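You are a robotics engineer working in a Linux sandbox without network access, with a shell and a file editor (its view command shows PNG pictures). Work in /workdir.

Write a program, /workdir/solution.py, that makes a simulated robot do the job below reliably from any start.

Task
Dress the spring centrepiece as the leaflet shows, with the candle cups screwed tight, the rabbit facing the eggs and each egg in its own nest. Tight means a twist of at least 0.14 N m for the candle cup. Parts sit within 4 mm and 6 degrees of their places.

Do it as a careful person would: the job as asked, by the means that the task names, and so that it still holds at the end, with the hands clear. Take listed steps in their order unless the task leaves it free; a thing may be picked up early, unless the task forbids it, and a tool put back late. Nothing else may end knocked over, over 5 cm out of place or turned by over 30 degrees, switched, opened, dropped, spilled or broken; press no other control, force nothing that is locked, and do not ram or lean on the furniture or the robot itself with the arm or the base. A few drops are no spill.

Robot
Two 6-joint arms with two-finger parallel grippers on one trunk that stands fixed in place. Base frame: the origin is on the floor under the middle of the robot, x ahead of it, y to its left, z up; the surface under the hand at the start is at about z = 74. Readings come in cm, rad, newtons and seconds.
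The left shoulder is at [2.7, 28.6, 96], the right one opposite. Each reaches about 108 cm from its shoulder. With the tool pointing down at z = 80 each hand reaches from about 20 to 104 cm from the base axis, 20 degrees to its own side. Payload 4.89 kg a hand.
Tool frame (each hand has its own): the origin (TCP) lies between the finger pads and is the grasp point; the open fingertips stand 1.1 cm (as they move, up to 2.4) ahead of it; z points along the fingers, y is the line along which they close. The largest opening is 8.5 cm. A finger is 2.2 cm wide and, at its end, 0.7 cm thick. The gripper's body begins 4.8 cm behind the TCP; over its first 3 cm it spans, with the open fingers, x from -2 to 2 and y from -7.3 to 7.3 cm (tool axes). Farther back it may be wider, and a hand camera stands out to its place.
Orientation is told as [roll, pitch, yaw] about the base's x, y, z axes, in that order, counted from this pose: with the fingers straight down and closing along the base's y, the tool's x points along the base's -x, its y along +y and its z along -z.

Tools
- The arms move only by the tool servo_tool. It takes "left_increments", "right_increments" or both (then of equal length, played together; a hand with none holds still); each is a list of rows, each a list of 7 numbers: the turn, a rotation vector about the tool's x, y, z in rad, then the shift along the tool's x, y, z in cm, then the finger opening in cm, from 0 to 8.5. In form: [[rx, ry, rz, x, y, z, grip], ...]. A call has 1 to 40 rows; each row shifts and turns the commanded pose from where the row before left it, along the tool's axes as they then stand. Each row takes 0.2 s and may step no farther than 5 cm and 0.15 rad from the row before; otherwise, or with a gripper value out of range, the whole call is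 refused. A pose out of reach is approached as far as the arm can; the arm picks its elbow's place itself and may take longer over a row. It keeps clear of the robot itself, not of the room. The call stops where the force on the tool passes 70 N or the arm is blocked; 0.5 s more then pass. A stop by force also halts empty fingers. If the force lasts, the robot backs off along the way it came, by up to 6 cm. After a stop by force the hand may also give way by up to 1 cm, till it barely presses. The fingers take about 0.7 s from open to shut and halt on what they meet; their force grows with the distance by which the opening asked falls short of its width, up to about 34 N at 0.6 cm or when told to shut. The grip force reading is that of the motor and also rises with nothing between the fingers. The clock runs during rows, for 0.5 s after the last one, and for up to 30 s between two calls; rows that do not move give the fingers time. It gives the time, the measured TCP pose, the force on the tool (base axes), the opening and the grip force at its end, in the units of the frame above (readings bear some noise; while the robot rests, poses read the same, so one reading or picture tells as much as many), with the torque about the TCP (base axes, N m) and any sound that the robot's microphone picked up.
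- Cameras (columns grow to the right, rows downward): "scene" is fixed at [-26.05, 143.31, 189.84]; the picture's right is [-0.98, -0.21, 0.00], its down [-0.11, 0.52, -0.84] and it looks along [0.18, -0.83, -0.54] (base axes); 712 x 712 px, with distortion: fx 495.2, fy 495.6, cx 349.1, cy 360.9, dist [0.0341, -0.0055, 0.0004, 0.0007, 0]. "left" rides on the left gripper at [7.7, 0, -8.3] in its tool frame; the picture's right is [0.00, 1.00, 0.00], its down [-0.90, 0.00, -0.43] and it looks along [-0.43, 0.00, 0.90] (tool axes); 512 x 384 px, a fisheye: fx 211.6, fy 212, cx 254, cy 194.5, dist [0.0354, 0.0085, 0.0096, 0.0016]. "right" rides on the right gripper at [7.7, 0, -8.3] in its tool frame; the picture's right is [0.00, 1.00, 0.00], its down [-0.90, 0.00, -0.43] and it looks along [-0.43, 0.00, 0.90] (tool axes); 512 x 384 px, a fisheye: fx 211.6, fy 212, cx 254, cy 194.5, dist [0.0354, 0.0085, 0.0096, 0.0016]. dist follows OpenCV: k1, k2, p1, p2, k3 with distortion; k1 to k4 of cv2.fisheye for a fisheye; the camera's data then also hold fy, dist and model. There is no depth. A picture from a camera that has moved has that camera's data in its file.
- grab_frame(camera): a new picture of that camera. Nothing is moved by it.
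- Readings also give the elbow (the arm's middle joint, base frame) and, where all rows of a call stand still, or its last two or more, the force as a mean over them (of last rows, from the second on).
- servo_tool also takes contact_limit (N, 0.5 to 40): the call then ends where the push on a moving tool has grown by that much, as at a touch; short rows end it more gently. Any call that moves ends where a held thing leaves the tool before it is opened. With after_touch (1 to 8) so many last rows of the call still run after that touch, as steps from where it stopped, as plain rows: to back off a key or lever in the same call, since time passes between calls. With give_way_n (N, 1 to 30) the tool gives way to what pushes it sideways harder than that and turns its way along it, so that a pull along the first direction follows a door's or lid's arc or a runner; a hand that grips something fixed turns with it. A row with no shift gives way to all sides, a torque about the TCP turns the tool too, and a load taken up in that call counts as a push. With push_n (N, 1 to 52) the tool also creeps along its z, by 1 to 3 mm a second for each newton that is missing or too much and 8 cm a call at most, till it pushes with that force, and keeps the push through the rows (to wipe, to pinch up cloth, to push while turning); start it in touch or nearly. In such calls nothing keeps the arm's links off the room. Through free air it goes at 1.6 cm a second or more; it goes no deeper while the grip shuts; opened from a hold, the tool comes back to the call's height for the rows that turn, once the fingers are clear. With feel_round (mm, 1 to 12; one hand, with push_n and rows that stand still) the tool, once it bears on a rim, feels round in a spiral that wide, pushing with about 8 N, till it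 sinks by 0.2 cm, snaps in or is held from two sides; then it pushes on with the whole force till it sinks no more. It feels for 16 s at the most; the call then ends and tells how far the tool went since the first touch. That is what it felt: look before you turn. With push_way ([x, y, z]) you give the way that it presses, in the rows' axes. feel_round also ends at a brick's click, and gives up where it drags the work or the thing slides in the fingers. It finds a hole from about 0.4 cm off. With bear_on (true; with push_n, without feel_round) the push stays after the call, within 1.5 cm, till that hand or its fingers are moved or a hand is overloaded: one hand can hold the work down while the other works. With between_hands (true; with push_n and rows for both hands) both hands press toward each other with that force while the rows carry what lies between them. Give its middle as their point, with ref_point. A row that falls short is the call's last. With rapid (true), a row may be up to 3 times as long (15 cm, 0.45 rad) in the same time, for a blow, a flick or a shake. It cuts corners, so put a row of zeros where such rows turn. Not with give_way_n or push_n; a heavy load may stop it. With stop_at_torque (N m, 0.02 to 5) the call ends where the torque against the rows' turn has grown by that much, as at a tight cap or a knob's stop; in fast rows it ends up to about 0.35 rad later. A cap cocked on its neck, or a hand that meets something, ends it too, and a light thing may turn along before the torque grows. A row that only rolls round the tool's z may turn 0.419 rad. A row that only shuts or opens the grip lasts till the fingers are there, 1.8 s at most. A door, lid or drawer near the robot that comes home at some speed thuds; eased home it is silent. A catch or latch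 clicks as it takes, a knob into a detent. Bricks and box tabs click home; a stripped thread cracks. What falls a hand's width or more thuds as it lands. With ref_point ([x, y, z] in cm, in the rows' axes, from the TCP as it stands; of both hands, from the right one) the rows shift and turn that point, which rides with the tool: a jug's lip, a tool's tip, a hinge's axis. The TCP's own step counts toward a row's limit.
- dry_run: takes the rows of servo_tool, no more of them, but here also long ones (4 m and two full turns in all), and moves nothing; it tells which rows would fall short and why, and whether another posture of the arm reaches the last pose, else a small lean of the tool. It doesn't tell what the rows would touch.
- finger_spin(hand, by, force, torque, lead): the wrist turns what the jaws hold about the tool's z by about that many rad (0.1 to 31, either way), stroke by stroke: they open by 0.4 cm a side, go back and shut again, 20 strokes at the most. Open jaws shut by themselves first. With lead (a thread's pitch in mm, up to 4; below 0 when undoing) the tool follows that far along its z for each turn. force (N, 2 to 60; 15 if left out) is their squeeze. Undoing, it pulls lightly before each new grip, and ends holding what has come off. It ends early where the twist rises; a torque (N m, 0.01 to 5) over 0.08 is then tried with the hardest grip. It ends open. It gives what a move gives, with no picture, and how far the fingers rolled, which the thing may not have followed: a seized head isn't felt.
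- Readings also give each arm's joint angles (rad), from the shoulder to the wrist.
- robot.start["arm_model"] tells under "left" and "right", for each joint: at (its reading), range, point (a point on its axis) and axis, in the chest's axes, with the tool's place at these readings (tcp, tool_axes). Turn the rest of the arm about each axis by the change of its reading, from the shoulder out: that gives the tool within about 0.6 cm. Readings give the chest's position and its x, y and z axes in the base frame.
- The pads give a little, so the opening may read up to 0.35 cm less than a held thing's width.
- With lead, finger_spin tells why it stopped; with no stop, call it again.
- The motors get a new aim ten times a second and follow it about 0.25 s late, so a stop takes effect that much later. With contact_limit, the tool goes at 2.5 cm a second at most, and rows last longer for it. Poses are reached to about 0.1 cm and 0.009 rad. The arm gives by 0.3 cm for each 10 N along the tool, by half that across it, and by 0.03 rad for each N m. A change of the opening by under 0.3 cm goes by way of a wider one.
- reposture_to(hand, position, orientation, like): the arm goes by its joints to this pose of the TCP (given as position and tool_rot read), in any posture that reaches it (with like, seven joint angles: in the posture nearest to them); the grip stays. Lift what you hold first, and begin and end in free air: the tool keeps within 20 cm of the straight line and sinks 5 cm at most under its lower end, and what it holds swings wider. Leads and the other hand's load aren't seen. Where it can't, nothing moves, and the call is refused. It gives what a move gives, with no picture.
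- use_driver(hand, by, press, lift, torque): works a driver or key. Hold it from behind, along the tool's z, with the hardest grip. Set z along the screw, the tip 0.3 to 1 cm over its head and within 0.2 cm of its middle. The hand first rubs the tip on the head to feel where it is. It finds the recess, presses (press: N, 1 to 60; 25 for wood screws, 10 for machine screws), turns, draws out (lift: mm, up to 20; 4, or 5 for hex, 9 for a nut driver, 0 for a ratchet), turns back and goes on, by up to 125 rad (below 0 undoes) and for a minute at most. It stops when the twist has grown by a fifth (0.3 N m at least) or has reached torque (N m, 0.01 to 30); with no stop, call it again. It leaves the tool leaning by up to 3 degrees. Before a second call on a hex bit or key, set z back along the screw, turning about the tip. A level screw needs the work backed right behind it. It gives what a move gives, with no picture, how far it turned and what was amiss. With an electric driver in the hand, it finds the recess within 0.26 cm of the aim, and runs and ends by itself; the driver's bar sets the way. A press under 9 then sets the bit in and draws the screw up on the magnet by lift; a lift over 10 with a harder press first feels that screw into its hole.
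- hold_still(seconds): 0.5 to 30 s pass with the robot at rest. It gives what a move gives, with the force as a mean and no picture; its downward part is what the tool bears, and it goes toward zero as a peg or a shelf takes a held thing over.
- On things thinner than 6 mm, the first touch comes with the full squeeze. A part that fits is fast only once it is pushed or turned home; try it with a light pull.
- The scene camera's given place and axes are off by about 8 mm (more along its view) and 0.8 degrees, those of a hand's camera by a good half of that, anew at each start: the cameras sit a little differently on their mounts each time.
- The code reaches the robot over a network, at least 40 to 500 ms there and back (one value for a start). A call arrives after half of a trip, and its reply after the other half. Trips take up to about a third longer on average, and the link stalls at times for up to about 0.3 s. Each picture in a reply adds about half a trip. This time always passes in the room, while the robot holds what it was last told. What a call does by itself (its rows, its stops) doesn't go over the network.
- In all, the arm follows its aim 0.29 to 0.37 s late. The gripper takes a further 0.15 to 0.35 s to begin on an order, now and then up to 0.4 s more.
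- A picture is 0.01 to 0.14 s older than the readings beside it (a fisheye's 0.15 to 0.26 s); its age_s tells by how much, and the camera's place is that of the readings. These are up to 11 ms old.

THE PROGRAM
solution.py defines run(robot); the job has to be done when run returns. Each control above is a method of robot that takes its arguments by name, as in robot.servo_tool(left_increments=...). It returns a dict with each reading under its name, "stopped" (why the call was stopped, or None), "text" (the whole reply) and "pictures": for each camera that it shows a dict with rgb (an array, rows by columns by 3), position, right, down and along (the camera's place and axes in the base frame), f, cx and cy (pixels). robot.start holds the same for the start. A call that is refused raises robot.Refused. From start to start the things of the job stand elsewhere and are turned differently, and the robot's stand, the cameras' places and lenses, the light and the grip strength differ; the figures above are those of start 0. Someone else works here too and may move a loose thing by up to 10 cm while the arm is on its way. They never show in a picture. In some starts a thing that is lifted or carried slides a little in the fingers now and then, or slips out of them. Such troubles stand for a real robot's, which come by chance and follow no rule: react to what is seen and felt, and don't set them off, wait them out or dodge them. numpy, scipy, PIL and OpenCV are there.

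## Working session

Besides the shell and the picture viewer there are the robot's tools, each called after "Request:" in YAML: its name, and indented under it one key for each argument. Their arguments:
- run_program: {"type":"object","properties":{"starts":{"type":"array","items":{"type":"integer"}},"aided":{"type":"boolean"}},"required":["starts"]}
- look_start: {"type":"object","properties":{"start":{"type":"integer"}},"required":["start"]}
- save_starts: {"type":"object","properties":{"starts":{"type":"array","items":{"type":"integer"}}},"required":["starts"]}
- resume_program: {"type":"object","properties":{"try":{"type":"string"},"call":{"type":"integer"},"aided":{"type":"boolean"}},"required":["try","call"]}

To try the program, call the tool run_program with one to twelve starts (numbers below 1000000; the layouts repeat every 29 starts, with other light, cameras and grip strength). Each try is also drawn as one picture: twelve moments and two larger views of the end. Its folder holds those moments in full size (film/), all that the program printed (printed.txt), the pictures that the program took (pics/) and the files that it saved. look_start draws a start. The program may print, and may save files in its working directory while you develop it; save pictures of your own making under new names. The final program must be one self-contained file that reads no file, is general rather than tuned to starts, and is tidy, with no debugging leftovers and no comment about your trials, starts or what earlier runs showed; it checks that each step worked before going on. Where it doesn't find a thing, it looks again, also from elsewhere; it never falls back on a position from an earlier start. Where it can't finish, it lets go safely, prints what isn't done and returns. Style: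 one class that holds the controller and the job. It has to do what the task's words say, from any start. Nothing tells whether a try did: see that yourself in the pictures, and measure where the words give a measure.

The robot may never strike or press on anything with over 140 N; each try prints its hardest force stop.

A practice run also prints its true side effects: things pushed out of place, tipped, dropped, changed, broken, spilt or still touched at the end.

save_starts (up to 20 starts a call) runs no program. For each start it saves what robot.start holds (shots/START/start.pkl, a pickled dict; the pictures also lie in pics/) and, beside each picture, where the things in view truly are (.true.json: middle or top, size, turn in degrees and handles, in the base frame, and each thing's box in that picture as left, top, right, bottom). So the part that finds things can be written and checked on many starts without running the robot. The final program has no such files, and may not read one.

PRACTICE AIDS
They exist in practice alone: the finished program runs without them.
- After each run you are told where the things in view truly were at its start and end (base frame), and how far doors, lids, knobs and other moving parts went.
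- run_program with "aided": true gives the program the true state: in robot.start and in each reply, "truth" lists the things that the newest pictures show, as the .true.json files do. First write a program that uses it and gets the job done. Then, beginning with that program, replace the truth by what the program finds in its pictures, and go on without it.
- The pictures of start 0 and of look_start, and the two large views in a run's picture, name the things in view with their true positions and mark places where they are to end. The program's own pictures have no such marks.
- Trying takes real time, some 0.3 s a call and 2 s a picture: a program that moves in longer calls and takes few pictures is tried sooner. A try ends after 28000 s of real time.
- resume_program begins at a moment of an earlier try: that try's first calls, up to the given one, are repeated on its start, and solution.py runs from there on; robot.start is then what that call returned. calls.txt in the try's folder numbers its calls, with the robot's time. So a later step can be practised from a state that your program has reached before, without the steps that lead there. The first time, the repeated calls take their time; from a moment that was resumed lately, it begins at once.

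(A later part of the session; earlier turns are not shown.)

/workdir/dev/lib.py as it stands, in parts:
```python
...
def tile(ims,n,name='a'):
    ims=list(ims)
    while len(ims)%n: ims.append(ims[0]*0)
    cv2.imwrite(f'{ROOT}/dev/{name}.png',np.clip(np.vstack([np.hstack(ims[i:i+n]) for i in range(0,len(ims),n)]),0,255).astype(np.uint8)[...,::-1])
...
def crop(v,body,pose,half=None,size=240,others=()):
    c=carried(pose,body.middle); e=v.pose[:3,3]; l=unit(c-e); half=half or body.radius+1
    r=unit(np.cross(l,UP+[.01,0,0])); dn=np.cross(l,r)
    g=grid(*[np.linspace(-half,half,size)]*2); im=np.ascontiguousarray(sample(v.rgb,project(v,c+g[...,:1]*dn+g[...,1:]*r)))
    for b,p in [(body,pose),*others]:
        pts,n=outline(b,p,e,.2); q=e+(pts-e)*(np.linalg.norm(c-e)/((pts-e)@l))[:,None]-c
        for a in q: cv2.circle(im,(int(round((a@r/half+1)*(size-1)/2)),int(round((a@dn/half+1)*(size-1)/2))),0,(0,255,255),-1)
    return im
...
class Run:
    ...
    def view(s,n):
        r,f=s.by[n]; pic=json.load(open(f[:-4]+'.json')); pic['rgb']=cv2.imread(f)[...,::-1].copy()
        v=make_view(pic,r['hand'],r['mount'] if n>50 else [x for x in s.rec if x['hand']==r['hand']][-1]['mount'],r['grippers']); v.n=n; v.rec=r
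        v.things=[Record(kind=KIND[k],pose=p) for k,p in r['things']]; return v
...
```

Request:
run_program:
  starts: [21,22,23,24,25,26]

```text
start 21: the program ran to its end; ended at 1645 s after 656 calls; force stops 0; side effects: none; picture: runs/020_start21/film.png
truly, at the start (base frame, cm): moss bed middle [74.7, -5.7, 76.0], turned -91.0 degrees; picket fence middle [64.4, 21.1, 78.7], turned -90.0 degrees; picket fence middle [69.9, 21.1, 78.7], turned -90.0 degrees; picket fence middle [75.4, 21.1, 78.7], turned -90.0 degrees; wooden carrot middle [62.9, -28.5, 78.5], turned -91.0 degrees; boxwood ball middle [84.8, -34.0, 75.8], turned 155.0 degrees; wooden carrot middle [68.1, -28.6, 78.5], turned -91.0 degrees; boxwood ball middle [59.2, -43.4, 75.8], turned 63.0 degrees; wooden carrot middle [73.3, -28.7, 78.5], turned -91.0 degrees; boxwood ball middle [70.3, -51.7, 75.8], turned -74.0 degrees; wooden carrot middle [78.5, -28.9, 78.5], turned -91.0 degrees; boxwood ball middle [84.9, -43.4, 75.8], turned 107.0 degrees; wooden egg middle [56.9, -16.1, 76.4], turned 85.0 degrees; wooden egg middle [55.7, -26.0, 76.4], turned -116.0 degrees; wooden egg middle [60.1, -54.4, 76.4], turned -99.0 degrees; wooden egg middle [55.5, -33.4, 76.4], turned 59.0 degrees
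truly, at the end (base frame, cm): moss bed middle [74.2, -5.4, 76.0], turned -89.0 degrees; picket fence middle [82.2, -16.4, 78.9], turned -90.0 degrees; picket fence middle [82.0, 5.7, 78.9], turned -89.0 degrees; picket fence middle [82.1, -5.4, 78.9], turned -89.0 degrees; wooden carrot middle [72.3, -17.7, 78.7], turned 0.0 degrees; boxwood ball middle [67.8, -20.4, 78.8], turned -166.0 degrees; wooden carrot middle [72.1, 6.8, 78.7], turned -91.0 degrees; boxwood ball middle [77.6, 9.5, 78.8], turned 121.0 degrees; wooden carrot middle [71.3, 0.7, 78.7], turned -91.0 degrees; boxwood ball middle [77.8, -20.3, 78.8], turned 60.0 degrees; wooden carrot middle [71.5, -11.7, 78.7], turned -91.0 degrees; boxwood ball middle [67.5, 9.4, 78.8], turned 169.0 degrees; wooden egg middle [67.6, 3.7, 78.1], turned 141.0 degrees; wooden egg middle [67.5, -2.4, 78.1], turned -86.0 degrees; wooden egg middle [67.5, -8.7, 78.1], turned -70.0 degrees; wooden egg middle [67.7, -14.9, 78.1], turned 149.0 degrees
{'fence': 2, 'egg': 4, 'carrot': 1}
Trouble: the candle cup doesn't sit right.
Trouble: the fence slipped out of the fingers.
Trouble: the fingers missed the fence.
Trouble: the fingers missed the fence.
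Trouble: the fingers missed the fence.
Trouble: the carrot slipped out of the fingers.
Trouble: the fingers missed the carrot.
Trouble: the pink egg slipped out of the fingers.
The centrepiece is dressed.
[653 1645] cpu 210 mem 487

start 22: the program ran to its end; ended at 1519 s after 563 calls; force stops 0; side effects: none; picture: runs/020_start22/film.png
truly, at the start (base frame, cm): moss bed middle [67.4, -7.4, 76.0], turned -92.0 degrees; picket fence middle [62.4, 20.8, 78.7], turned -98.0 degrees; picket fence middle [67.8, 20.1, 78.7], turned -98.0 degrees; picket fence middle [73.3, 19.4, 78.7], turned -98.0 degrees; wooden carrot middle [62.3, -31.7, 78.5], turned -89.0 degrees; boxwood ball middle [72.6, -37.3, 78.6], turned 22.0 degrees; wooden carrot middle [67.5, -31.6, 78.5], turned -89.0 degrees; boxwood ball middle [65.8, -49.9, 75.8], turned -26.0 degrees; wooden carrot middle [72.7, -31.5, 78.5], turned -89.0 degrees; boxwood ball middle [51.6, -39.4, 75.8], turned 149.0 degrees; wooden carrot middle [77.9, -31.4, 78.5], turned -89.0 degrees; boxwood ball middle [80.3, -40.2, 75.8], turned -33.0 degrees; wooden egg middle [51.2, -28.0, 76.4], turned 150.0 degrees; wooden egg middle [47.4, -14.0, 76.4], turned -147.0 degrees; wooden egg middle [77.8, -48.3, 76.4], turned -141.0 degrees; wooden egg middle [48.9, -3.9, 76.4], turned 107.0 degrees
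truly, at the end (base frame, cm): moss bed middle [67.4, -7.2, 76.0], turned -92.0 degrees; picket fence middle [74.9, -18.5, 78.9], turned -92.0 degrees; picket fence middle [75.5, 3.5, 78.9], turned -91.0 degrees; picket fence middle [75.3, -7.4, 78.9], turned -91.0 degrees; wooden carrot middle [65.1, -19.3, 78.7], turned -88.0 degrees; boxwood ball middle [71.2, 7.6, 78.8], turned 45.0 degrees; wooden carrot middle [65.7, 5.0, 78.7], turned -91.0 degrees; boxwood ball middle [61.2, 7.8, 78.8], turned 134.0 degrees; wooden carrot middle [64.5, -13.4, 78.7], turned -136.0 degrees; boxwood ball middle [70.7, -22.4, 78.8], turned 57.0 degrees; wooden carrot middle [64.8, -0.9, 78.7], turned -91.0 degrees; boxwood ball middle [60.3, -21.9, 78.8], turned 178.0 degrees; wooden egg middle [61.1, 2.4, 78.1], turned -122.0 degrees; wooden egg middle [61.1, -3.9, 78.1], turned 85.0 degrees; wooden egg middle [60.6, -10.2, 78.1], turned -131.0 degrees; wooden egg middle [60.6, -16.3, 78.1], turned 165.0 degrees
{'fence': 2, 'egg': 4, 'carrot': 1}
Trouble: the fence slipped out of the fingers.
Trouble: the carrot slipped out of the fingers.
Trouble: the blue egg slipped out of the fingers.
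The centrepiece is dressed.
[560 1519] cpu 204 mem 525

start 23: the program ran to its end; ended at 1826 s after 674 calls; force stops 0; side effects: none; picture: runs/020_start23/film.png
truly, at the start (base frame, cm): moss bed middle [75.2, -13.6, 76.0], turned -88.0 degrees; picket fence middle [69.9, 18.8, 78.7], turned -79.0 degrees; picket fence middle [75.3, 19.9, 78.7], turned -79.0 degrees; picket fence middle [80.7, 21.0, 78.7], turned -79.0 degrees; wooden carrot middle [64.5, -36.0, 78.5], turned -90.0 degrees; boxwood ball middle [71.8, -51.4, 75.8], turned -143.0 degrees; wooden carrot middle [69.7, -36.0, 78.5], turned -90.0 degrees; boxwood ball middle [56.0, -44.2, 75.8], turned 118.0 degrees; wooden carrot middle [74.9, -36.0, 78.5], turned -90.0 degrees; boxwood ball middle [64.2, -48.2, 75.7], turned -46.0 degrees; wooden carrot middle [80.1, -36.0, 78.5], turned -90.0 degrees; boxwood ball middle [82.6, -49.4, 75.8], turned 34.0 degrees; wooden egg middle [59.3, -28.4, 76.4], turned -177.0 degrees; wooden egg middle [59.1, -57.6, 76.4], turned 13.0 degrees; wooden egg middle [54.0, -19.0, 76.4], turned 34.0 degrees; wooden egg middle [51.6, -0.3, 76.4], turned 85.0 degrees
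truly, at the end (base frame, cm): moss bed middle [75.1, -13.7, 76.0], turned -89.0 degrees; picket fence middle [83.2, -24.5, 78.9], turned -89.0 degrees; picket fence middle [71.7, 10.2, 76.1], turned -14.0 degrees; picket fence middle [83.0, -13.5, 78.9], turned -89.0 degrees; wooden carrot middle [72.4, -19.9, 78.7], turned -74.0 degrees; boxwood ball middle [68.2, 1.1, 78.8], turned 31.0 degrees; wooden carrot middle [72.9, -1.5, 78.7], turned -89.0 degrees; boxwood ball middle [78.2, 1.3, 78.8], turned 121.0 degrees; wooden carrot middle [73.3, -25.9, 78.7], turned 18.0 degrees; boxwood ball middle [78.8, -28.5, 78.8], turned 33.0 degrees; wooden carrot middle [72.2, -7.5, 78.7], turned -89.0 degrees; boxwood ball middle [68.7, -28.7, 78.8], turned -179.0 degrees; wooden egg middle [68.3, -4.5, 78.1], turned -86.0 degrees; wooden egg middle [68.5, -10.7, 78.1], turned 64.0 degrees; wooden egg middle [68.8, -17.4, 77.7], turned 17.0 degrees; wooden egg middle [68.6, -23.1, 78.1], turned 145.0 degrees
{'fence': 2, 'egg': 4, 'carrot': 1}
Trouble: the fence slipped out of the fingers.
Trouble: no grasp takes the fence to its place.
Trouble: no grasp takes the fence to its place.
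Trouble: the carrot slipped out of the fingers.
Trouble: the carrot slipped out of the fingers.
Trouble: the boxwood ball doesn't sit right.
Trouble: the blue egg slipped out of the fingers.
Trouble: the blue egg has slid too far in the fingers.
Trouble: no grasp takes the fence to its place.
Trouble: no grasp takes the fence to its place.
Trouble: no grasp takes the fence to its place.
Trouble: no grasp takes the fence to its place.
Not done: fence.
[671 1826] cpu 236 mem 429

start 24: the program ran to its end; ended at 2472 s after 922 calls; force stops 0; side effects: none; picture: runs/020_start24/film.png
truly, at the start (base frame, cm): moss bed middle [68.6, -16.0, 76.0], turned -94.0 degrees; picket fence middle [67.0, 12.4, 78.7], turned -81.0 degrees; picket fence middle [72.4, 13.3, 78.7], turned -81.0 degrees; picket fence middle [77.8, 14.1, 78.7], turned -81.0 degrees; wooden carrot middle [59.9, -40.3, 78.5], turned -85.0 degrees; boxwood ball middle [50.5, -53.7, 75.8], turned -45.0 degrees; wooden carrot middle [65.1, -39.9, 78.5], turned -85.0 degrees; boxwood ball middle [85.9, -53.0, 75.8], turned 50.0 degrees; wooden carrot middle [70.3, -39.5, 78.5], turned -85.0 degrees; boxwood ball middle [75.5, -57.7, 75.8], turned 128.0 degrees; wooden carrot middle [75.5, -39.0, 78.5], turned -85.0 degrees; boxwood ball middle [45.0, -40.3, 75.8], turned 15.0 degrees; wooden egg middle [64.2, -64.3, 76.4], turned 107.0 degrees; wooden egg middle [53.0, -31.9, 76.4], turned 84.0 degrees; wooden egg middle [53.6, -45.7, 76.4], turned 146.0 degrees; wooden egg middle [47.6, -25.1, 76.4], turned -90.0 degrees
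truly, at the end (base frame, cm): moss bed middle [68.5, -16.0, 76.0], turned -94.0 degrees; picket fence middle [76.3, -16.6, 78.9], turned -94.0 degrees; picket fence middle [75.6, -27.6, 78.9], turned 86.0 degrees; picket fence middle [77.1, -5.6, 78.9], turned -94.0 degrees; wooden carrot middle [65.6, -28.0, 78.7], turned -172.0 degrees; boxwood ball middle [62.8, -0.5, 78.8], turned 129.0 degrees; wooden carrot middle [67.7, -3.6, 78.8], turned -87.0 degrees; boxwood ball middle [60.8, -30.4, 78.8], turned 39.0 degrees; wooden carrot middle [66.2, -9.5, 78.7], turned -76.0 degrees; boxwood ball middle [71.1, -31.1, 78.8], turned 100.0 degrees; wooden carrot middle [65.2, -22.0, 78.7], turned -75.0 degrees; boxwood ball middle [73.0, -1.3, 78.8], turned 116.0 degrees; wooden egg middle [62.7, -6.0, 78.1], turned 160.0 degrees; wooden egg middle [61.9, -12.9, 77.8], turned 131.0 degrees; wooden egg middle [61.8, -18.7, 78.1], turned 158.0 degrees; wooden egg middle [61.1, -24.7, 78.1], turned -40.0 degrees
{'fence': 2, 'egg': 4, 'carrot': 1}
Trouble: the fence didn't go into its place.
Trouble: the fence slipped out of the fingers.
Trouble: the fence didn't go into its place.
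Trouble: the left hand didn't get where it was sent (it fell short).
Trouble: the left hand didn't get where it was sent (it fell short).
Trouble: the left hand didn't get where it was sent (it fell short).
Trouble: the right hand didn't get where it was sent (it fell short).
Trouble: the right hand didn't get where it was sent (it fell short).
Trouble: the left hand doesn't reach the fence's place.
Trouble: the carrot slipped out of the fingers.
Trouble: the fingers missed the carrot.
Trouble: the carrot has slid too far in the fingers.
Trouble: the carrot slipped out of the fingers.
Trouble: the fingers missed the carrot.
Trouble: the fingers missed the carrot.
Trouble: the fingers missed the carrot.
Trouble: the pink egg slipped out of the fingers.
Trouble: the fingers missed the pink egg.
Trouble: the left hand didn't get where it was sent (it fell short).
Trouble: the fingers missed the carrot.
Trouble: the fingers missed the carrot.
The centrepiece is dressed.
[919 2472] cpu 313 mem 579

start 25: the program ran to its end; ended at 1636 s after 590 calls; force stops 0; side effects: none; picture: runs/020_start25/film.png
truly, at the start (base frame, cm): moss bed middle [68.9, -7.3, 76.0], turned -94.0 degrees; picket fence middle [64.9, 19.9, 78.7], turned -73.0 degrees; picket fence middle [70.1, 21.6, 78.7], turned -73.0 degrees; picket fence middle [75.4, 23.2, 78.7], turned -73.0 degrees; wooden carrot middle [60.3, -30.8, 78.5], turned -88.0 degrees; boxwood ball middle [73.1, -46.7, 75.8], turned 123.0 degrees; wooden carrot middle [65.5, -30.6, 78.5], turned -88.0 degrees; boxwood ball middle [45.2, -36.8, 75.8], turned -165.0 degrees; wooden carrot middle [70.7, -30.4, 78.5], turned -88.0 degrees; boxwood ball middle [70.9, -36.4, 78.6], turned -88.0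 degrees; wooden carrot middle [75.9, -30.2, 78.5], turned -88.0 degrees; boxwood ball middle [87.1, -40.3, 75.8], turned -55.0 degrees; wooden egg middle [49.5, 1.8, 76.4], turned 123.0 degrees; wooden egg middle [46.2, -24.6, 76.4], turned 56.0 degrees; wooden egg middle [62.0, -47.5, 76.4], turned 18.0 degrees; wooden egg middle [52.7, -44.6, 76.4], turned -34.0 degrees
truly, at the end (base frame, cm): moss bed middle [68.8, -7.3, 76.0], turned -94.0 degrees; picket fence middle [75.9, -18.9, 78.9], turned -94.0 degrees; picket fence middle [77.5, 3.1, 78.9], turned -94.0 degrees; picket fence middle [76.7, -7.9, 78.9], turned -94.0 degrees; wooden carrot middle [66.0, -19.3, 78.7], turned -50.0 degrees; boxwood ball middle [63.3, 8.0, 78.8], turned 131.0 degrees; wooden carrot middle [67.7, 4.9, 78.7], turned -91.0 degrees; boxwood ball middle [71.4, -22.6, 78.8], turned 56.0 degrees; wooden carrot middle [65.6, -13.3, 78.7], turned -47.0 degrees; boxwood ball middle [73.4, 7.3, 78.8], turned -62.0 degrees; wooden carrot middle [66.5, -0.9, 78.7], turned -92.0 degrees; boxwood ball middle [61.2, -21.5, 78.8], turned -168.0 degrees; wooden egg middle [62.3, 2.7, 78.0], turned 65.0 degrees; wooden egg middle [62.4, -3.8, 78.1], turned 82.0 degrees; wooden egg middle [62.0, -9.9, 78.1], turned 29.0 degrees; wooden egg middle [61.7, -16.3, 78.1], turned 68.0 degrees
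{'fence': 2, 'egg': 4, 'carrot': 1}
Trouble: the fence slipped out of the fingers.
Trouble: the carrot slipped out of the fingers.
Trouble: the pink egg slipped out of the fingers.
Trouble: no grasp takes the pink egg to its place.
Trouble: no grasp takes the pink egg to its place.
Trouble: no grasp takes the pink egg to its place.
Trouble: no grasp takes the pink egg to its place.
Trouble: no grasp takes the pink egg to its place.
Trouble: no grasp takes the pink egg to its place.
Not done: pink egg.
[587 1636] cpu 211 mem 515

start 26: the program ran to its end; ended at 1800 s after 692 calls; force stops 0; side effects: none; picture: runs/020_start26/film.png
truly, at the start (base frame, cm): moss bed middle [59.2, -12.1, 76.0], turned -92.0 degrees; picket fence middle [58.3, 16.9, 78.7], turned -82.0 degrees; picket fence middle [63.8, 17.7, 78.7], turned -82.0 degrees; picket fence middle [69.2, 18.5, 78.7], turned -82.0 degrees; wooden carrot middle [49.1, -36.0, 78.5], turned -89.0 degrees; boxwood ball middle [38.2, -17.1, 75.8], turned 102.0 degrees; wooden carrot middle [54.3, -36.0, 78.5], turned -89.0 degrees; boxwood ball middle [74.2, -48.9, 75.8], turned 56.0 degrees; wooden carrot middle [59.5, -35.9, 78.5], turned -89.0 degrees; boxwood ball middle [39.5, -53.7, 75.8], turned -113.0 degrees; wooden carrot middle [64.7, -35.9, 78.5], turned -89.0 degrees; boxwood ball middle [59.5, -52.3, 75.8], turned -23.0 degrees; wooden egg middle [37.9, -34.0, 76.4], turned -97.0 degrees; wooden egg middle [42.2, -42.7, 76.4], turned 48.0 degrees; wooden egg middle [51.7, -49.2, 76.4], turned -17.0 degrees; wooden egg middle [42.4, -26.0, 76.4], turned -73.0 degrees
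truly, at the end (base frame, cm): moss bed middle [59.2, -12.1, 76.0], turned -92.0 degrees; picket fence middle [66.8, -23.4, 78.9], turned -92.0 degrees; picket fence middle [67.5, -1.3, 78.9], turned -92.0 degrees; picket fence middle [67.1, -12.4, 78.9], turned -92.0 degrees; wooden carrot middle [56.8, -24.2, 78.7], turned 14.0 degrees; boxwood ball middle [62.4, -27.2, 78.8], turned 57.0 degrees; wooden carrot middle [57.6, 0.2, 78.7], turned -76.0 degrees; boxwood ball middle [53.0, 3.1, 78.8], turned 29.0 degrees; wooden carrot middle [56.9, -5.8, 78.8], turned -69.0 degrees; boxwood ball middle [52.4, -26.8, 78.8], turned -125.0 degrees; wooden carrot middle [56.2, -18.2, 78.7], turned -91.0 degrees; boxwood ball middle [63.0, 2.5, 78.8], turned 115.0 degrees; wooden egg middle [52.9, -2.5, 78.1], turned 13.0 degrees; wooden egg middle [52.6, -8.8, 78.1], turned 106.0 degrees; wooden egg middle [52.4, -15.0, 78.1], turned 11.0 degrees; wooden egg middle [52.4, -21.2, 78.1], turned 15.0 degrees
{'fence': 2, 'egg': 4, 'carrot': 1}
Trouble: the fence slipped out of the fingers.
Trouble: the rabbit doesn't sit right.
Trouble: the carrot slipped out of the fingers.
Trouble: the fingers missed the carrot.
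Trouble: the fingers missed the carrot.
Trouble: the fingers missed the carrot.
Trouble: the pink egg slipped out of the fingers.
The centrepiece is dressed.
[689 1800] cpu 328 mem 593
```

```bash
cd /workdir; python dev/odd.py runs/020_start23 runs/020_start24 | cut -c1-200
```

```text
===== runs/020_start23
[131 497] PLAN fence [75.3 19.86 74.98] lean 0 right [7.88 0. 1.2 ] cost 2.4 tilt 15 15 room 1.9 2.0
     [139 522] DROP fence [76.34 13.29 84.74] rel bed [ 1.84 26.93 10.76]
     [140 528] lose fence [ 83.07 -13.33 79.33]
     [140 528] TROUBLE fill RuntimeError('the fence slipped out of the fingers')
[140 528] PLAN fence [80.68 20.95 74.98] lean 0 left [7.88 0. 1.2 ] cost 2.6 tilt 30 30 room 2.0 2.0
     [174 598] SEARCH fence [ 83.04 -13.34 83.83] (array([73.3 , 9.14, 75.2 ]), 118)
     [174 598] TROUBLE fill LookupError('no grasp takes the fence to its place')
[197 682] PLAN carrot [ 64.47 -36. 74.78] lean 0 right [-2. 12.2 1. ] cost 0.9 tilt 0 0 room 2.0 1.3
     [205 706] DROP carrot [ 68.89 -17.76 81.35] rel bed [-6.27 -3.95 7.37]
     [206 711] lose carrot [72.81 -1.45 79.52]
     [206 711] TROUBLE fill RuntimeError('the carrot slipped out of the fingers')
[223 749] PLAN carrot [ 74.9 -36.06 74.78] lean 0 right [-2.81 6.25 1. ] cost 1.0 tilt 0 0 room 2.0 1.5
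     [235 782] lose carrot [72.13 -7.6 74.48]
     [235 782] servo_tool right {'contact_limit': 4}  the held thing left the tool [-0.9, -0.6, 0.9] 0.0 [72.29 -7.58 79.99] ['heard: thud']
     [235 782] TROUBLE fill RuntimeError('the carrot slipped out of the fingers')
[235 782] PLAN carrot [ 80.07 -36.01 74.78] lean 0 right [-2.81 6.25 1. ] cost 1.0 tilt 0 0 room 2.0 1.5
     [263 840] SEARCH carrot [72.13 -7.6 78.18] (array([57.19, -3.19, 74.9 ]), 81)
     [263 840] SEARCH carrot [72.8 -1.43 83.22] (array([ 68.87, -17.83, 79.18]), 2)
[282 882] PLAN carrot [60.38 -1.41 74.3 ] lean 81 right [ -2. -12.2 1. ] cost 6.4 tilt 11 70 room 1.1 1.3
     [286 897] lose fence [74.29 13.01 77.28]
     [295 919] SEARCH fence [73.3 9.14 75.2 ] (array([71.53, 9.47, 75.86]), 119)
     [295 919] NEIGHBOUR moved
     [295 919] near 0.31 [0. 0. 0.] [0. 0. 0.] AGAIN
[337 1040] PLAN boxwood ball [ 66.86 -45.65 75.56] lean 89 right [ 3.49 -14.9 1. ] cost 3.6 tilt 44 45 room 1.0 1.4
     [354 1084] inspect boxwood ball FAILED 0.71/1.3 [ 0.47 -0.24 0. ] [0.2 3.7 0. ]
     [364 1108] inspect boxwood ball FAILED 0.71/2.4 [ 0.45 -0.15 -0.09] [ 0.5 1.5 -0. ]
     [364 1108] TROUBLE fill RuntimeError("the boxwood ball doesn't sit right")
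[381 1145] PLAN boxwood ball [ 74.06 -54.46 75.6 ] lean 89 right [-6.6 14.9 1. ] cost 3.6 tilt 34 55 room 1.3 2.0
     [395 1186] servo_tool right {'push_n': 8, 'give_way_n': 2} None [-1.0, -1.6, 8.7] 3.53 [67.8 1.81 81.53]
[424 1254] PLAN green egg [51.55 -0.33 73.98] lean 0 right [-6.6 -9.39 1.7 ] cost 1.3 tilt 0 0 room 2.0 1.0
     [436 1291] held 0.46/1.2 [-0.03 -0. 0.01] [0. 0. 0.] bed [0. 0.]
[442 1302] PLAN yellow egg [ 53.99 -19.1 73.98] lean 0 right [-6.6 -3.12 1.7 ] cost 0.9 tilt 0 0 room 2.0 1.2
     [454 1330] held 0.85/0.9 [-0.06 -0.01 -0.22] [-0.1 -9.7 -0. ] bed [-0.02 -0.02]
[465 1348] PLAN blue egg [ 58.98 -57.66 73.98] lean 0 right [-6.6 3.12 1.7 ] cost 0.9 tilt 0 0 room 2.0 1.2
     [473 1373] DROP blue egg [ 67.72 -15. 85.22] rel bed [-7.38 -1.21 11.24]
     [474 1377] lose blue egg [ 68.55 -10.61 79.33]
     [474 1377] TROUBLE fill RuntimeError('the blue egg slipped out of the fingers')
     [485 1396] SEARCH blue egg [ 68.55 -10.6 81.53] (array([ 68.36, -11.07, 77.99]), 92)
[485 1396] PLAN blue egg [ 67.3 -12.99 78.05] lean 92 right RELAY [-19.07 0.52 0. ] cost 8.2 tilt 22 70 room 0.8 2.0
     [497 1428] TROUBLE fill RuntimeError('the blue egg has slid too far in the fingers')
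[506 1451] PLAN blue egg [ 67.37 -12.93 77.9 ] lean 92 left RELAY [-18.88 10.52 0. ] cost 9.7 tilt 22 70 room 0.5 2.0
[560 1579] PLAN short candle [51.98 23.39 73.98] lean 0 right [ 2.4 -7.8 4.67] cost 1.4 tilt 0 0 room 2.0 1.0
     [580 1636] servo_tool right {'push_n': 8, 'give_way_n': 2} None [-2.0, 0.6, 6.7] 4.01 [ 77.69 -21.55 83.18]
[603 1684] REVIEW
     [625 1722] TROUBLE fill LookupError('no grasp takes the fence to its place')
===== runs/020_start24
[109 438] PLAN fence [66.95 12.37 74.97] lean 1 right [ 7.88 -11. 1.2 ] cost 1.3 tilt 1 0 room 1.9 1.5
     [127 484] lower FAILED [ 0.02 -0.09 3.88] [-0.7, -0.7, -1.2]
     [132 491] lower FAILED [0.05 0.06 3.76] [0.0, -0.7, 0.2]
     [137 498] lower FAILED [-0.06 -0.05 3.91] [0.0, -0.2, 0.0]
     [142 505] lower FAILED [0.04 0.06 4.11] [0.5, -0.6, -0.2]
     [147 512] lower FAILED [0.05 0.02 4.01] [-0.2, -0.3, -0.8]
     [148 514] TROUBLE fill RuntimeError("the fence didn't go into its place")
     [150 522] DROP fence [ 72.99 -17.13 83.75] rel bed [ 4.6 -0.78 9.78]
     [151 528] lose fence [66.83 12.38 79.35]
     [151 528] TROUBLE put_back RuntimeError('the fence slipped out of the fingers')
[151 528] PLAN fence [72.43 13.21 74.97] lean 0 right [ 7.88 -11. 1.2 ] cost 1.4 tilt 0 0 room 1.9 1.5
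     [163 558] lower FAILED [ 0.12 -0.08 4.47] [0.3, 0.3, 0.4]
     [168 566] lower FAILED [ 0.11 -0.07 4.41] [0.1, -0.9, -0.4]
     [173 573] lower FAILED [ 0.11 -0.07 4.39] [0.2, 0.6, 0.4]
     [178 579] lower FAILED [0.11 0.03 4.4 ] [-0.2, -0.4, 0.3]
     [183 586] lower FAILED [0.1 0.04 4.41] [-0.8, 0.3, -0.6]
     [188 592] lower FAILED [0.11 0.04 4.39] [-0.2, 0.3, 0.2]
     [189 593] TROUBLE fill RuntimeError("the fence didn't go into its place")
[198 618] PLAN fence [77.84 14.12 74.97] lean 0 right [ 7.88 -11. 1.2 ] cost 1.9 tilt 15 15 room 2.0 1.6
     [207 643] TROUBLE fill RuntimeError("the left hand didn't get where it was sent (it fell short)")
     [215 663] servo_tool right {'push_n': 8, 'give_way_n': 2} None [-1.3, -1.4, 7.9] 0.8 [77.45 14.11 82.39]
     [221 675] servo_tool right {'push_n': 8, 'give_way_n': 2} None [-0.4, 0.2, -0.4] 0.8 [77.67 13.83 80.9 ]
[223 679] PLAN fence [72.24 13.14 74.87] lean 0 right [ 7.88 -11. 1.2 ] cost 2.3 tilt 15 15 room 1.7 1.6
     [232 704] TROUBLE fill RuntimeError("the left hand didn't get where it was sent (it fell short)")
     [240 729] servo_tool right {'push_n': 8, 'give_way_n': 2} None [-0.7, -0.6, 0.6] 0.8 [72.17 12.86 80.97]
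[242 733] PLAN fence [77.59 14.02 75.03] lean 0 right [ 7.88 -11. 1.2 ] cost 2.6 tilt 15 15 room 2.0 1.5
     [251 766] TROUBLE fill RuntimeError("the left hand didn't get where it was sent (it fell short)")
     [254 777] TROUBLE put_back RuntimeError("the right hand didn't get where it was sent (it fell short)")
     [255 778] lose fence [77.65 2.09 85.28]
     [256 780] servo_tool right {} None [0.1, 0.1, -0.3] 2.03 [76.68 2.2 91.18] ['heard: thud']
[257 782] PLAN fence [72.06 13.13 74.98] lean 0 right [ 7.88 -11. 1.2 ] cost 3.0 tilt 15 15 room 2.0 1.5
     [259 786] TROUBLE fill RuntimeError("the right hand didn't get where it was sent (it fell short)")
[259 786] PLAN fence [72.06 13.13 74.98] lean 0 left [ 7.88 -11. 1.2 ] cost 3.6 tilt 30 30 room 2.0 1.6
     [287 855] SEARCH fence [76.86 2.22 89.71] (array([78.73, 6.17, 76.27]), 67)
     [287 855] SEARCH fence [66.84 12.36 83.85] (array([ 77.73, -17.2 , 77.42]), 86)
[287 855] PLAN fence [ 73.24 -17.11 77.08] lean 86 right [7.88 0. 1.2 ] cost 0.0 tilt 4 4 room 0.7 0.7
     [293 886] HAND OVER from right
     [306 919] TROUBLE fill RuntimeError("the left hand doesn't reach the fence's place")
[333 981] PLAN fence [78.66 2.03 74.51] lean 67 right [ 7.88 11. 1.2 ] cost 0.0 tilt 23 23 room -0.2 -0.2
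     [340 1001] HAND OVER from right
     [354 1034] HAND OVER done 0.81 [-0.9, 0.0, -0.6] [-0.1, 0.4, 0.0]
[390 1119] PLAN carrot [ 59.93 -40.33 74.77] lean 0 right [-2. 12.2 1. ] cost 0.9 tilt 0 0 room 2.0 1.3
     [398 1150] DROP carrot [ 55.08 -20.23 81.47] rel bed [-13.05 -5.19 7.5 ]
     [399 1155] lose carrot [67.33 -3.55 79.13]
     [399 1155] TROUBLE fill RuntimeError('the carrot slipped out of the fingers')
[433 1239] PLAN carrot [ 75.48 -39.07 74.77] lean 0 right [-2.81 -6.25 1. ] cost 0.9 tilt 0 0 room 2.0 1.4
     [460 1298] SEARCH carrot [67.34 -3.54 82.83] (array([ 55.38, -20.07, 79.29]), 5)
[460 1298] PLAN carrot [ 55.24 -20.37 75.6 ] lean 5 right [ -2. -12.2 1. ] cost 1.5 tilt 12 15 room 1.5 1.7
     [467 1319] TROUBLE fill RuntimeError('the fingers missed the carrot')
[467 1319] PLAN carrot [ 53.93 -20.49 75.95] lean 15 left [ -2. -12.2 1. ] cost 1.5 tilt 8 15 room 2.0 1.4
     [480 1349] held 0.76/0.9 [ 0.44 -0.1 -1.69] [ 0. -14.3 -0. ] bed [-0.01 0.03]
     [480 1349] TROUBLE fill RuntimeError('the carrot has slid too far in the fingers')
[488 1370] PLAN carrot [ 54.27 -19.77 75.23] lean 14 left [ -2. -12.2 1. ] cost 2.4 tilt 16 30 room 1.5 1.3
     [491 1375] lose carrot [ 54.27 -19.77 75.23]
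     [502 1398] SEARCH carrot [ 55.14 -20.01 78.81] (array([ 50.38, -25.18, 74.88]), 83)
     [502 1398] near 0.18 [-4.77 -5.18 -3.93] [ 70.1 21.8 -15.6] AGAIN
[502 1398] PLAN carrot [ 49.19 -21.71 74.42] lean 83 right [ -2. -12.2 1. ] cost 21.8 tilt 53 30 room -0.1 2.0
     [508 1423] lose carrot [ 49.29 -21.64 76.25]
     [508 1423] TROUBLE fill RuntimeError('the carrot slipped out of the fingers')
     [517 1445] SEARCH carrot [ 50.46 -25.1 76.81] (array([ 49.71, -24.76, 74.88]), 83)
[517 1445] PLAN carrot [ 48.68 -21.23 74.42] lean 83 right [ -2. -12.2 1. ] cost 30.0 tilt 53 30 room -0.3 2.0
     [521 1468] servo_tool right {'contact_limit': 6}  the force on the tool changed by as much as was asked [-0.3, 0.4, 1.9] 2.76 [ 51.01 -28.19 77.36]
     [522 1470] TROUBLE fill RuntimeError('the fingers missed the carrot')
[522 1470] PLAN carrot [ 48.69 -21.25 74.38] lean 82 right [ -2. -12.2 1. ] cost 30.9 tilt 25 57 room -0.4 2.0
     [529 1493] TROUBLE fill RuntimeError('the fingers missed the carrot')
[529 1493] PLAN carrot [ 48.7 -21.29 74.34] lean 82 right [ -2. -12.2 1. ] cost 30.6 tilt 40 45 room -0.3 1.3
     [532 1504] lose green egg [ 47.59 -25.21 73.97]
     [541 1526] SEARCH green egg [ 47.59 -25.21 76.17] (array([ 46.84, -23.88, 76.17]), 0)
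     [541 1526] NEIGHBOUR moved
     [541 1526] near 0.60 [0. 0. 0.] [0. 0. 0.] AGAIN
[541 1526] PLAN carrot [ 48.7 -21.29 74.34] lean 82 right [ -2. -12.2 1. ] cost 15.2 tilt 37 45 room 0.2 1.3
     [544 1542] near 0.43 [ 0.26 0.42 -0.06] [0.8 0.6 2.5] AGAIN
[544 1542] PLAN carrot [ 48.8 -20.91 74.35] lean 83 right [ -2. -12.2 1. ] cost 13.6 tilt 30 57 room 0.2 2.0
     [549 1563] servo_tool right {}  the held thing left the tool [0.1, 0.3, 2.4] 0.0 [ 51.2 -25.95 77.57]
     [551 1566] TROUBLE fill RuntimeError('the fingers missed the carrot')
[551 1566] PLAN carrot [ 48.84 -20.93 74.41] lean 83 right [ -2. -12.2 1. ] cost 14.6 tilt 30 57 room 0.3 2.0
     [554 1583] lose carrot [ 48.84 -20.93 74.41]
     [563 1601] SEARCH carrot [ 50.02 -24.4 74.84] (array([ 49.2 , -24.17, 74.86]), 84)
     [563 1601] near 0.22 [-0.83 0.23 0.02] [ 0.4 -0. -1.4] AGAIN
[643 1803] PLAN boxwood ball [ 80.42 -53.05 75.7 ] lean 96 right [ -6.6 -14.9 1. ] cost 6.8 tilt 26 70 room 0.6 2.0
     [646 1815] lose boxwood ball [ 80.42 -53.05 75.7 ]
     [655 1833] SEARCH boxwood ball [ 79.79 -58.78 75.11] (array([ 80.31, -58.35, 75.7 ]), 89)
     [655 1833] near 0.11 [0.52 0.43 0.59] [-6.5 0.1 6.3] AGAIN
[655 1833] PLAN boxwood ball [ 80.3 -52.55 75.64] lean 89 right [ -6.6 -14.9 1. ] cost 3.4 tilt 44 45 room 1.1 2.0
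     [674 1884] servo_tool right {'push_n': 8, 'give_way_n': 2} None [3.2, -0.9, -0.2] 3.43 [ 59.9 -30.39 82.13]
[679 1889] PLAN green egg [ 46.84 -23.88 73.97] lean 0 right [-6.6 -9.39 1.7 ] cost 2.0 tilt 0 0 room 0.6 1.2
     [691 1916] held 0.43/1.1 [-0.04 0.01 -0.03] [ 0. 0. -0.] bed [0. 0.]
[733 2007] PLAN pink egg [ 64.2 -64.29 73.97] lean 0 right [-6.6 9.39 1.7 ] cost 1.2 tilt 0 0 room 2.0 1.0
     [741 2035] DROP pink egg [ 62.7 -10.07 86.68] rel bed [-6.16 5.51 12.71]
     [742 2039] lose pink egg [62.85 -6.1 79.32]
     [742 2039] TROUBLE fill RuntimeError('the pink egg slipped out of the fingers')
     [752 2055] SEARCH pink egg [62.85 -6.09 81.52] (array([62.69, -6.26, 78.03]), 95)
[752 2055] PLAN pink egg [63.86 -8.11 78.22] lean 95 right RELAY [-18.09 8.23 0. ] cost 28.0 tilt 25 70 room -0.2 0.9
     [757 2071] servo_tool right {'contact_limit': 6}  the force on the tool changed by as much as was asked [0.0, -0.2, -0.6] 4.39 [62.52 -5.53 80.22]
     [758 2073] TROUBLE fill RuntimeError('the fingers missed the pink egg')
[758 2073] PLAN pink egg [63.92 -8.09 78.27] lean 94 left RELAY [-18.82 18.2 0. ] cost 28.0 tilt 24 70 room -0.2 2.0
[777 2123] PLAN pink egg [50.83 3.57 73.97] lean 0 left [-6.6 9.39 1.7 ] cost 1.3 tilt 0 0 room 2.0 1.0
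     [780 2131] TROUBLE fill RuntimeError("the left hand didn't get where it was sent (it fell short)")
[798 2176] PLAN short candle [ 49.88 -18.8 73.97] lean 0 right [ 2.4 -7.8 4.67] cost 1.1 tilt 0 0 room 1.5 1.0
     [817 2228] servo_tool right {'push_n': 8, 'give_way_n': 2} None [-2.5, 2.3, 6.5] 3.97 [ 70.18 -24.07 83.37]
[862 2317] PLAN carrot [ 48.09 -20.66 74.45] lean 84 right [ -2. -12.2 1. ] cost 11.6 tilt 39 45 room 1.0 0.4
     [869 2341] TROUBLE fill RuntimeError('the fingers missed the carrot')
[869 2341] PLAN carrot [ 48.11 -20.72 74.38] lean 82 right [ -2. -12.2 1. ] cost 12.0 tilt 37 45 room 1.2 0.5
     [876 2364] TROUBLE fill RuntimeError('the fingers missed the carrot')
[876 2364] PLAN carrot [ 48.41 -20.16 74.37] lean 81 right [ -2. -12.2 1. ] cost 12.3 tilt 36 45 room 0.5 0.5
     [879 2376] near 0.47 [-0.33 0.53 -0. ] [0.4 0.1 0. ] AGAIN
[879 2376] PLAN carrot [ 48.07 -19.63 74.39] lean 81 right [ -2. -12.2 1. ] cost 12.5 tilt 36 45 room 0.4 0.5
     [892 2416] servo_tool right {'push_n': 8, 'give_way_n': 2} None [2.4, -0.4, 6.6] 1.79 [ 64.14 -28.58 80.99]
```

```bash
cd /workdir && grep -n "egg" runs/020_start23/log.txt | cut -c1-200; echo; grep -n "egg" runs/020_start24/log.txt | cut -c1-200; cat dev/lib.py
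```

```text
139:[424 1254] PLAN green egg [51.55 -0.33 73.98] lean 0 right  [-6.6  -9.39  1.7 ] cost 1.3 tilt 0 0 room 2.0 1.0 cpu 186
144:[442 1302]   inspect green egg True 0.75/1.5 [-0.08 -0.05  0.09] [-1.2  1.5  0. ]
145:[442 1302] PLAN yellow egg [ 53.99 -19.1   73.98] lean 0 right  [-6.6  -3.12  1.7 ] cost 0.9 tilt 0 0 room 2.0 1.2 cpu 190
151:[465 1348]   inspect yellow egg True 0.83/1.7 [-0.08 -0.02  0.09] [-0.7  2.7  0. ]
152:[465 1348] PLAN blue egg [ 58.98 -57.66  73.98] lean 0 right  [-6.6   3.12  1.7 ] cost 0.9 tilt 0 0 room 2.0 1.2 cpu 194
155:[473 1373] DROP blue egg [ 67.72 -15.    85.22] rel bed [-7.38 -1.21 11.24]
156:[474 1377]   lose blue egg [ 68.55 -10.61  79.33]
157:[474 1377] TROUBLE fill RuntimeError('the blue egg slipped out of the fingers')
158:[485 1396] SEARCH blue egg [ 68.55 -10.6   81.53] (array([ 68.36, -11.07,  77.99]), 92)
159:[485 1396] PLAN blue egg [ 67.3  -12.99  78.05] lean 92 right RELAY [-19.07   0.52   0.  ] cost 8.2 tilt 22 70 room 0.8 2.0 cpu 197
163:[497 1428] TROUBLE fill RuntimeError('the blue egg has slid too far in the fingers')
166:[506 1451] PLAN blue egg [ 67.37 -12.93  77.9 ] lean 92 left RELAY [-18.88  10.52   0.  ] cost 9.7 tilt 22 70 room 0.5 2.0 cpu 201
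171:[524 1496] PLAN blue egg [55.78 -3.58 73.98] lean 0 left  [-6.6   3.12  1.7 ] cost 1.2 tilt 0 0 room 2.0 1.2 cpu 205
176:[542 1536]   inspect blue egg True 0.88/1.5 [ 0.04 -0.04  0.15] [-0.2  3.4  0. ]
177:[542 1536] PLAN pink egg [ 59.22 -28.44  73.98] lean 0 right  [-6.6   9.39  1.7 ] cost 1.3 tilt 0 0 room 2.0 1.0 cpu 208
182:[560 1579]   inspect pink egg True 0.73/1.4 [-0.06 -0.08  0.09] [-0.4  0.9 -0. ]
208:[625 1722]   inspect green egg True 0.85/3.4 [-0.07  0.01  0.  ] [-0.8  1.4  0. ]
209:[625 1722]   inspect yellow egg True 0.50/3.3 [-0.09  0.05  0.08] [ 2.7  2.4 -0. ]
210:[625 1722]   inspect blue egg True 0.87/3.5 [ 0.03 -0.07  0.25] [-0.6  1.  -0. ]
211:[625 1722]   inspect pink egg True 0.75/3.6 [-0.05 -0.11  0.21] [-0.7  4.  -0. ]
228:[647 1768]   inspect green egg True 0.86/3.4 [-0.09 -0.01  0.02] [-1.2  1.4  0. ]
229:[647 1768]   inspect yellow egg True 0.50/3.3 [-0.08  0.03  0.13] [ 3.2  1.9 -0. ]
230:[647 1768]   inspect blue egg True 0.87/3.6 [ 0.05 -0.07  0.21] [0.1 1.2 0. ]
231:[647 1768]   inspect pink egg True 0.74/3.6 [-0.03 -0.09  0.23] [-0.3  4.6  0. ]
248:[669 1814]   inspect green egg True 0.86/3.5 [-0.08 -0.02  0.01] [-0.9  0.7 -0. ]
249:[669 1814]   inspect yellow egg True 0.51/3.3 [-0.1   0.03  0.09] [ 2.1  1.9 -0. ]
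250:[669 1814]   inspect blue egg True 0.89/3.5 [ 0.02 -0.08  0.23] [-0.6  1.8  0. ]
251:[669 1814]   inspect pink egg True 0.74/3.7 [-0.05 -0.11  0.24] [-0.4  4.4 -0. ]

181:[532 1504]   lose green egg [ 47.59 -25.21  73.97]
182:[541 1526] SEARCH green egg [ 47.59 -25.21  76.17] (array([ 46.84, -23.88,  76.17]), 0)
235:[679 1889] PLAN green egg [ 46.84 -23.88  73.97] lean 0 right  [-6.6  -9.39  1.7 ] cost 2.0 tilt 0 0 room 0.6 1.2 cpu 254
240:[697 1929]   inspect green egg True 0.68/1.5 [-0.12  0.14  0.08] [-0.4  2.8  0. ]
241:[697 1929] PLAN yellow egg [ 53.64 -45.7   73.97] lean 0 right  [-6.6  -3.12  1.7 ] cost 0.8 tilt 0 0 room 2.0 1.2 cpu 258
246:[715 1970]   inspect yellow egg True 0.74/1.4 [ 0.22 -0.   -0.06] [-0.4  3.3  0. ]
247:[715 1970] PLAN blue egg [ 52.94 -31.95  73.97] lean 0 right  [-6.6   3.12  1.7 ] cost 0.8 tilt 0 0 room 2.0 1.2 cpu 260
252:[733 2007]   inspect blue egg True 0.83/1.2 [ 0.07 -0.04 -0.05] [-1.8  2.7 -0. ]
253:[733 2007] PLAN pink egg [ 64.2  -64.29  73.97] lean 0 right  [-6.6   9.39  1.7 ] cost 1.2 tilt 0 0 room 2.0 1.0 cpu 263
256:[741 2035] DROP pink egg [ 62.7  -10.07  86.68] rel bed [-6.16  5.51 12.71]
257:[742 2039]   lose pink egg [62.85 -6.1  79.32]
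258:[742 2039] TROUBLE fill RuntimeError('the pink egg slipped out of the fingers')
259:[752 2055] SEARCH pink egg [62.85 -6.09 81.52] (array([62.69, -6.26, 78.03]), 95)
260:[752 2055] PLAN pink egg [63.86 -8.11 78.22] lean 95 right RELAY [-18.09   8.23   0.  ] cost 28.0 tilt 25 70 room -0.2 0.9 cpu 268
263:[758 2073] TROUBLE fill RuntimeError('the fingers missed the pink egg')
264:[758 2073] PLAN pink egg [63.92 -8.09 78.27] lean 94 left RELAY [-18.82  18.2    0.  ] cost 28.0 tilt 24 70 room -0.2 2.0 cpu 270
269:[777 2123] PLAN pink egg [50.83  3.57 73.97] lean 0 left  [-6.6   9.39  1.7 ] cost 1.3 tilt 0 0 room 2.0 1.0 cpu 274
271:[780 2131] PLAN pink egg [50.83  3.57 73.97] lean 0 left  [-6.6   9.39  1.7 ] cost 3.1 tilt 15 15 room 2.0 0.6 cpu 275
276:[798 2176]   inspect pink egg True 0.82/1.5 [0.15 0.1  0.09] [-1.2  0.8  0. ]
300:[862 2317]   inspect green egg True 0.88/3.4 [-0.1   0.17 -0.01] [-0.4  1.7  0. ]
301:[862 2317]   inspect yellow egg True 0.85/3.5 [ 0.18 -0.02  0.15] [-0.3 -1.   0. ]
302:[862 2317]   inspect blue egg True 0.58/3.1 [ 0.06  0.02 -0.32] [ 3.  -1.5  0. ]
303:[862 2317]   inspect pink egg True 0.75/3.5 [0.16 0.12 0.22] [-0.4  1.1  0. ]
334:[917 2458]   inspect green egg True 0.88/3.5 [-0.12  0.16  0.04] [-0.8  0.6  0. ]
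335:[917 2458]   inspect yellow egg True 0.87/3.5 [ 0.18 -0.03  0.15] [-1.3 -0.2  0. ]
336:[917 2458]   inspect blue egg True 0.57/3.1 [ 0.05  0.02 -0.32] [ 3.8 -2.4  0. ]
337:[917 2458]   inspect pink egg True 0.72/3.5 [0.15 0.11 0.17] [ 0.2 -0.1  0. ]
import pickle,glob,os,sys,time
ROOT='/workdir'
for f in sorted(glob.glob(ROOT+'/src/[a-r]_*.py')): exec(compile(open(f).read(),f,'exec'))
np.set_printoptions(precision=2,suppress=True,linewidth=170)
def dataset(s):
    return pickle.load(open(sorted(glob.glob(f'{ROOT}/runs/0[01][0-9]_start{s}/data.pkl'))[-1],'rb'))
def truth(d):
    T={}
    for e in d:
        t=e['truth']; t=t['things'] if isinstance(t,dict) else t
        for x in t or []: T[(x['name'],tuple(x['centre']))]=x
    return list(T.values())
def calibrated(s):
    f=f'{ROOT}/dev/cache/cal{s}.pkl'; d=dataset(s)
    if not os.path.exists(f):
        os.makedirs(ROOT+'/dev/cache',exist_ok=True)
        tb=[t for t in truth(d) if 'bed' in t['name']][0]
        bed0=frame([*tb['centre'][:2],74],yawed(np.radians(tb['yaw']+90)))
        vs=[make_view(e['pic'],e['hand'],e['mount'],{e['hand']:(e['tool'],e['width'])}) for e in d]
        m0={e['hand']:e['mount'] for e in d}
        rs=[find_rings(v,bed0,1.5,0.036) for v in vs]
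        def un(p): return {h:nudged(m0[h],p[6*i:6*i+6]) for i,h in enumerate(HANDS)},frame(bed0[:3,3]+[p[12],p[13],0],bed0[:3,:3]@yawed(p[14]))
        def res(p):
            m,bed=un(p); e=[]
            for v,r in zip(vs,rs):
                v.pose=v.tool@m[v.hand]
                if len(r.numbers)>3: e.append(ring_errors(v,r,bed))
            return np.concatenate(e)
        pickle.dump(un(least_squares(res,np.zeros(15),loss='soft_l1',f_scale=.3).x),open(f,'wb'))
    m,bed=pickle.load(open(f,'rb'))
    vs=[make_view(e['pic'],e['hand'],m[e['hand']],{e['hand']:(e['tool'],e['width'])}) for e in d]
    for v,e in zip(vs,d): v.tag=e['tag']
    return vs,bed,truth(d),m
def tile(ims,n,name='a'):
    ims=list(ims)
    while len(ims)%n: ims.append(ims[0]*0)
    cv2.imwrite(f'{ROOT}/dev/{name}.png',np.clip(np.vstack([np.hstack(ims[i:i+n]) for i in range(0,len(ims),n)]),0,255).astype(np.uint8)[...,::-1])
STAND=[2,2,1e-3,1e-3,1e-3,1.]; FREE=[2,2,2,.5,.5,.5]
def crop(v,body,pose,half=None,size=240,others=()):
    c=carried(pose,body.middle); e=v.pose[:3,3]; l=unit(c-e); half=half or body.radius+1
    r=unit(np.cross(l,UP+[.01,0,0])); dn=np.cross(l,r)
    g=grid(*[np.linspace(-half,half,size)]*2); im=np.ascontiguousarray(sample(v.rgb,project(v,c+g[...,:1]*dn+g[...,1:]*r)))
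    for b,p in [(body,pose),*others]:
        pts,n=outline(b,p,e,.2); q=e+(pts-e)*(np.linalg.norm(c-e)/((pts-e)@l))[:,None]-c
        for a in q: cv2.circle(im,(int(round((a@r/half+1)*(size-1)/2)),int(round((a@dn/half+1)*(size-1)/2))),0,(0,255,255),-1)
    return im
def nearest(vs,p,n=4):
    ok=[v for v in vs if sample(v.free,project(v,np.array([p]*2)))[0]>.99]
    return sorted(ok,key=lambda v:np.linalg.norm(v.pose[:3,3]-p))[:n]
def xviews(run,s):
    m,bed=pickle.load(open(f'{ROOT}/dev/cache/cal{s}.pkl','rb')); d=pickle.load(open(f'{ROOT}/runs/{run}_start{s}/x.pkl','rb'))
    vs=[make_view(e['pic'],e['hand'],m[e['hand']],{e['hand']:(e['tool'],e['width'])}) for e in d]
    for v,e in zip(vs,d): v.tag=e['tag']; v.tools=e['tools']; v.truth=e['truth']
    return vs,bed
KIND={k.name:k for k in [CARROT,BALL,GREEN,YELLOW,BLUE,PINK,FENCE,RABBIT,TALL,SHORT,SPOOL,CUP,LEAFLET]}
def world(s):
    w=pickle.load(open(f'{ROOT}/dev/cache/world{s}.pkl','rb')); w['things']=[Record(kind=KIND[n],pose=p) for n,p in w['things']]; return w
import json
KIND['bed']=BED
class Run:
    def __init__(s,name):
        s.dir=f'{ROOT}/runs/{name}'; s.rec=pickle.load(open(s.dir+'/records.pkl','rb'))
        fs=[f for f in sorted(glob.glob(s.dir+'/pics/*.png'),key=lambda f:int(os.path.basename(f).split('_')[0])) if not os.path.basename(f).startswith('000')]
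        fs=fs[len(fs)-len(s.rec):]
        s.by={r['n']:(r,f) for r,f in zip(s.rec,fs)}
    def view(s,n):
        r,f=s.by[n]; pic=json.load(open(f[:-4]+'.json')); pic['rgb']=cv2.imread(f)[...,::-1].copy()
        v=make_view(pic,r['hand'],r['mount'] if n>50 else [x for x in s.rec if x['hand']==r['hand']][-1]['mount'],r['grippers']); v.n=n; v.rec=r
        v.things=[Record(kind=KIND[k],pose=p) for k,p in r['things']]; return v
    def show(s,ns,cols=3,scale=1,name='a'):
        ims=[]
        for n in ns:
            im=cv2.resize(s.view(n).rgb,None,fx=scale,fy=scale); cv2.putText(im,str(n),(4,16),0,.6,(255,255,0),2); ims.append(im)
        tile(ims,cols,name)
```

```bash
cd /workdir && cat > /tmp/v.py <<'E'
exec(open('/workdir/dev/lib.py').read())
ims=[]
for name,kn,lo,hi in(('020_start23','yellow egg',604,626),('020_start24','blue egg',840,863)):
    R=Run(name); vs=[R.view(r['n']) for r in R.rec if lo<=r['n']<=hi]
    print([v.n for v in vs])
    for v in vs[:6]:
        t=[t for t in v.things if t.kind.name==kn][0]
        ims.append(crop(v,t.kind,t.pose,half=4.5,size=250))
tile(ims,6)
E
python /tmp/v.py
```

```text
[606, 610, 614, 618, 621, 625]
[840, 843, 847, 851, 855, 859, 862]
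```

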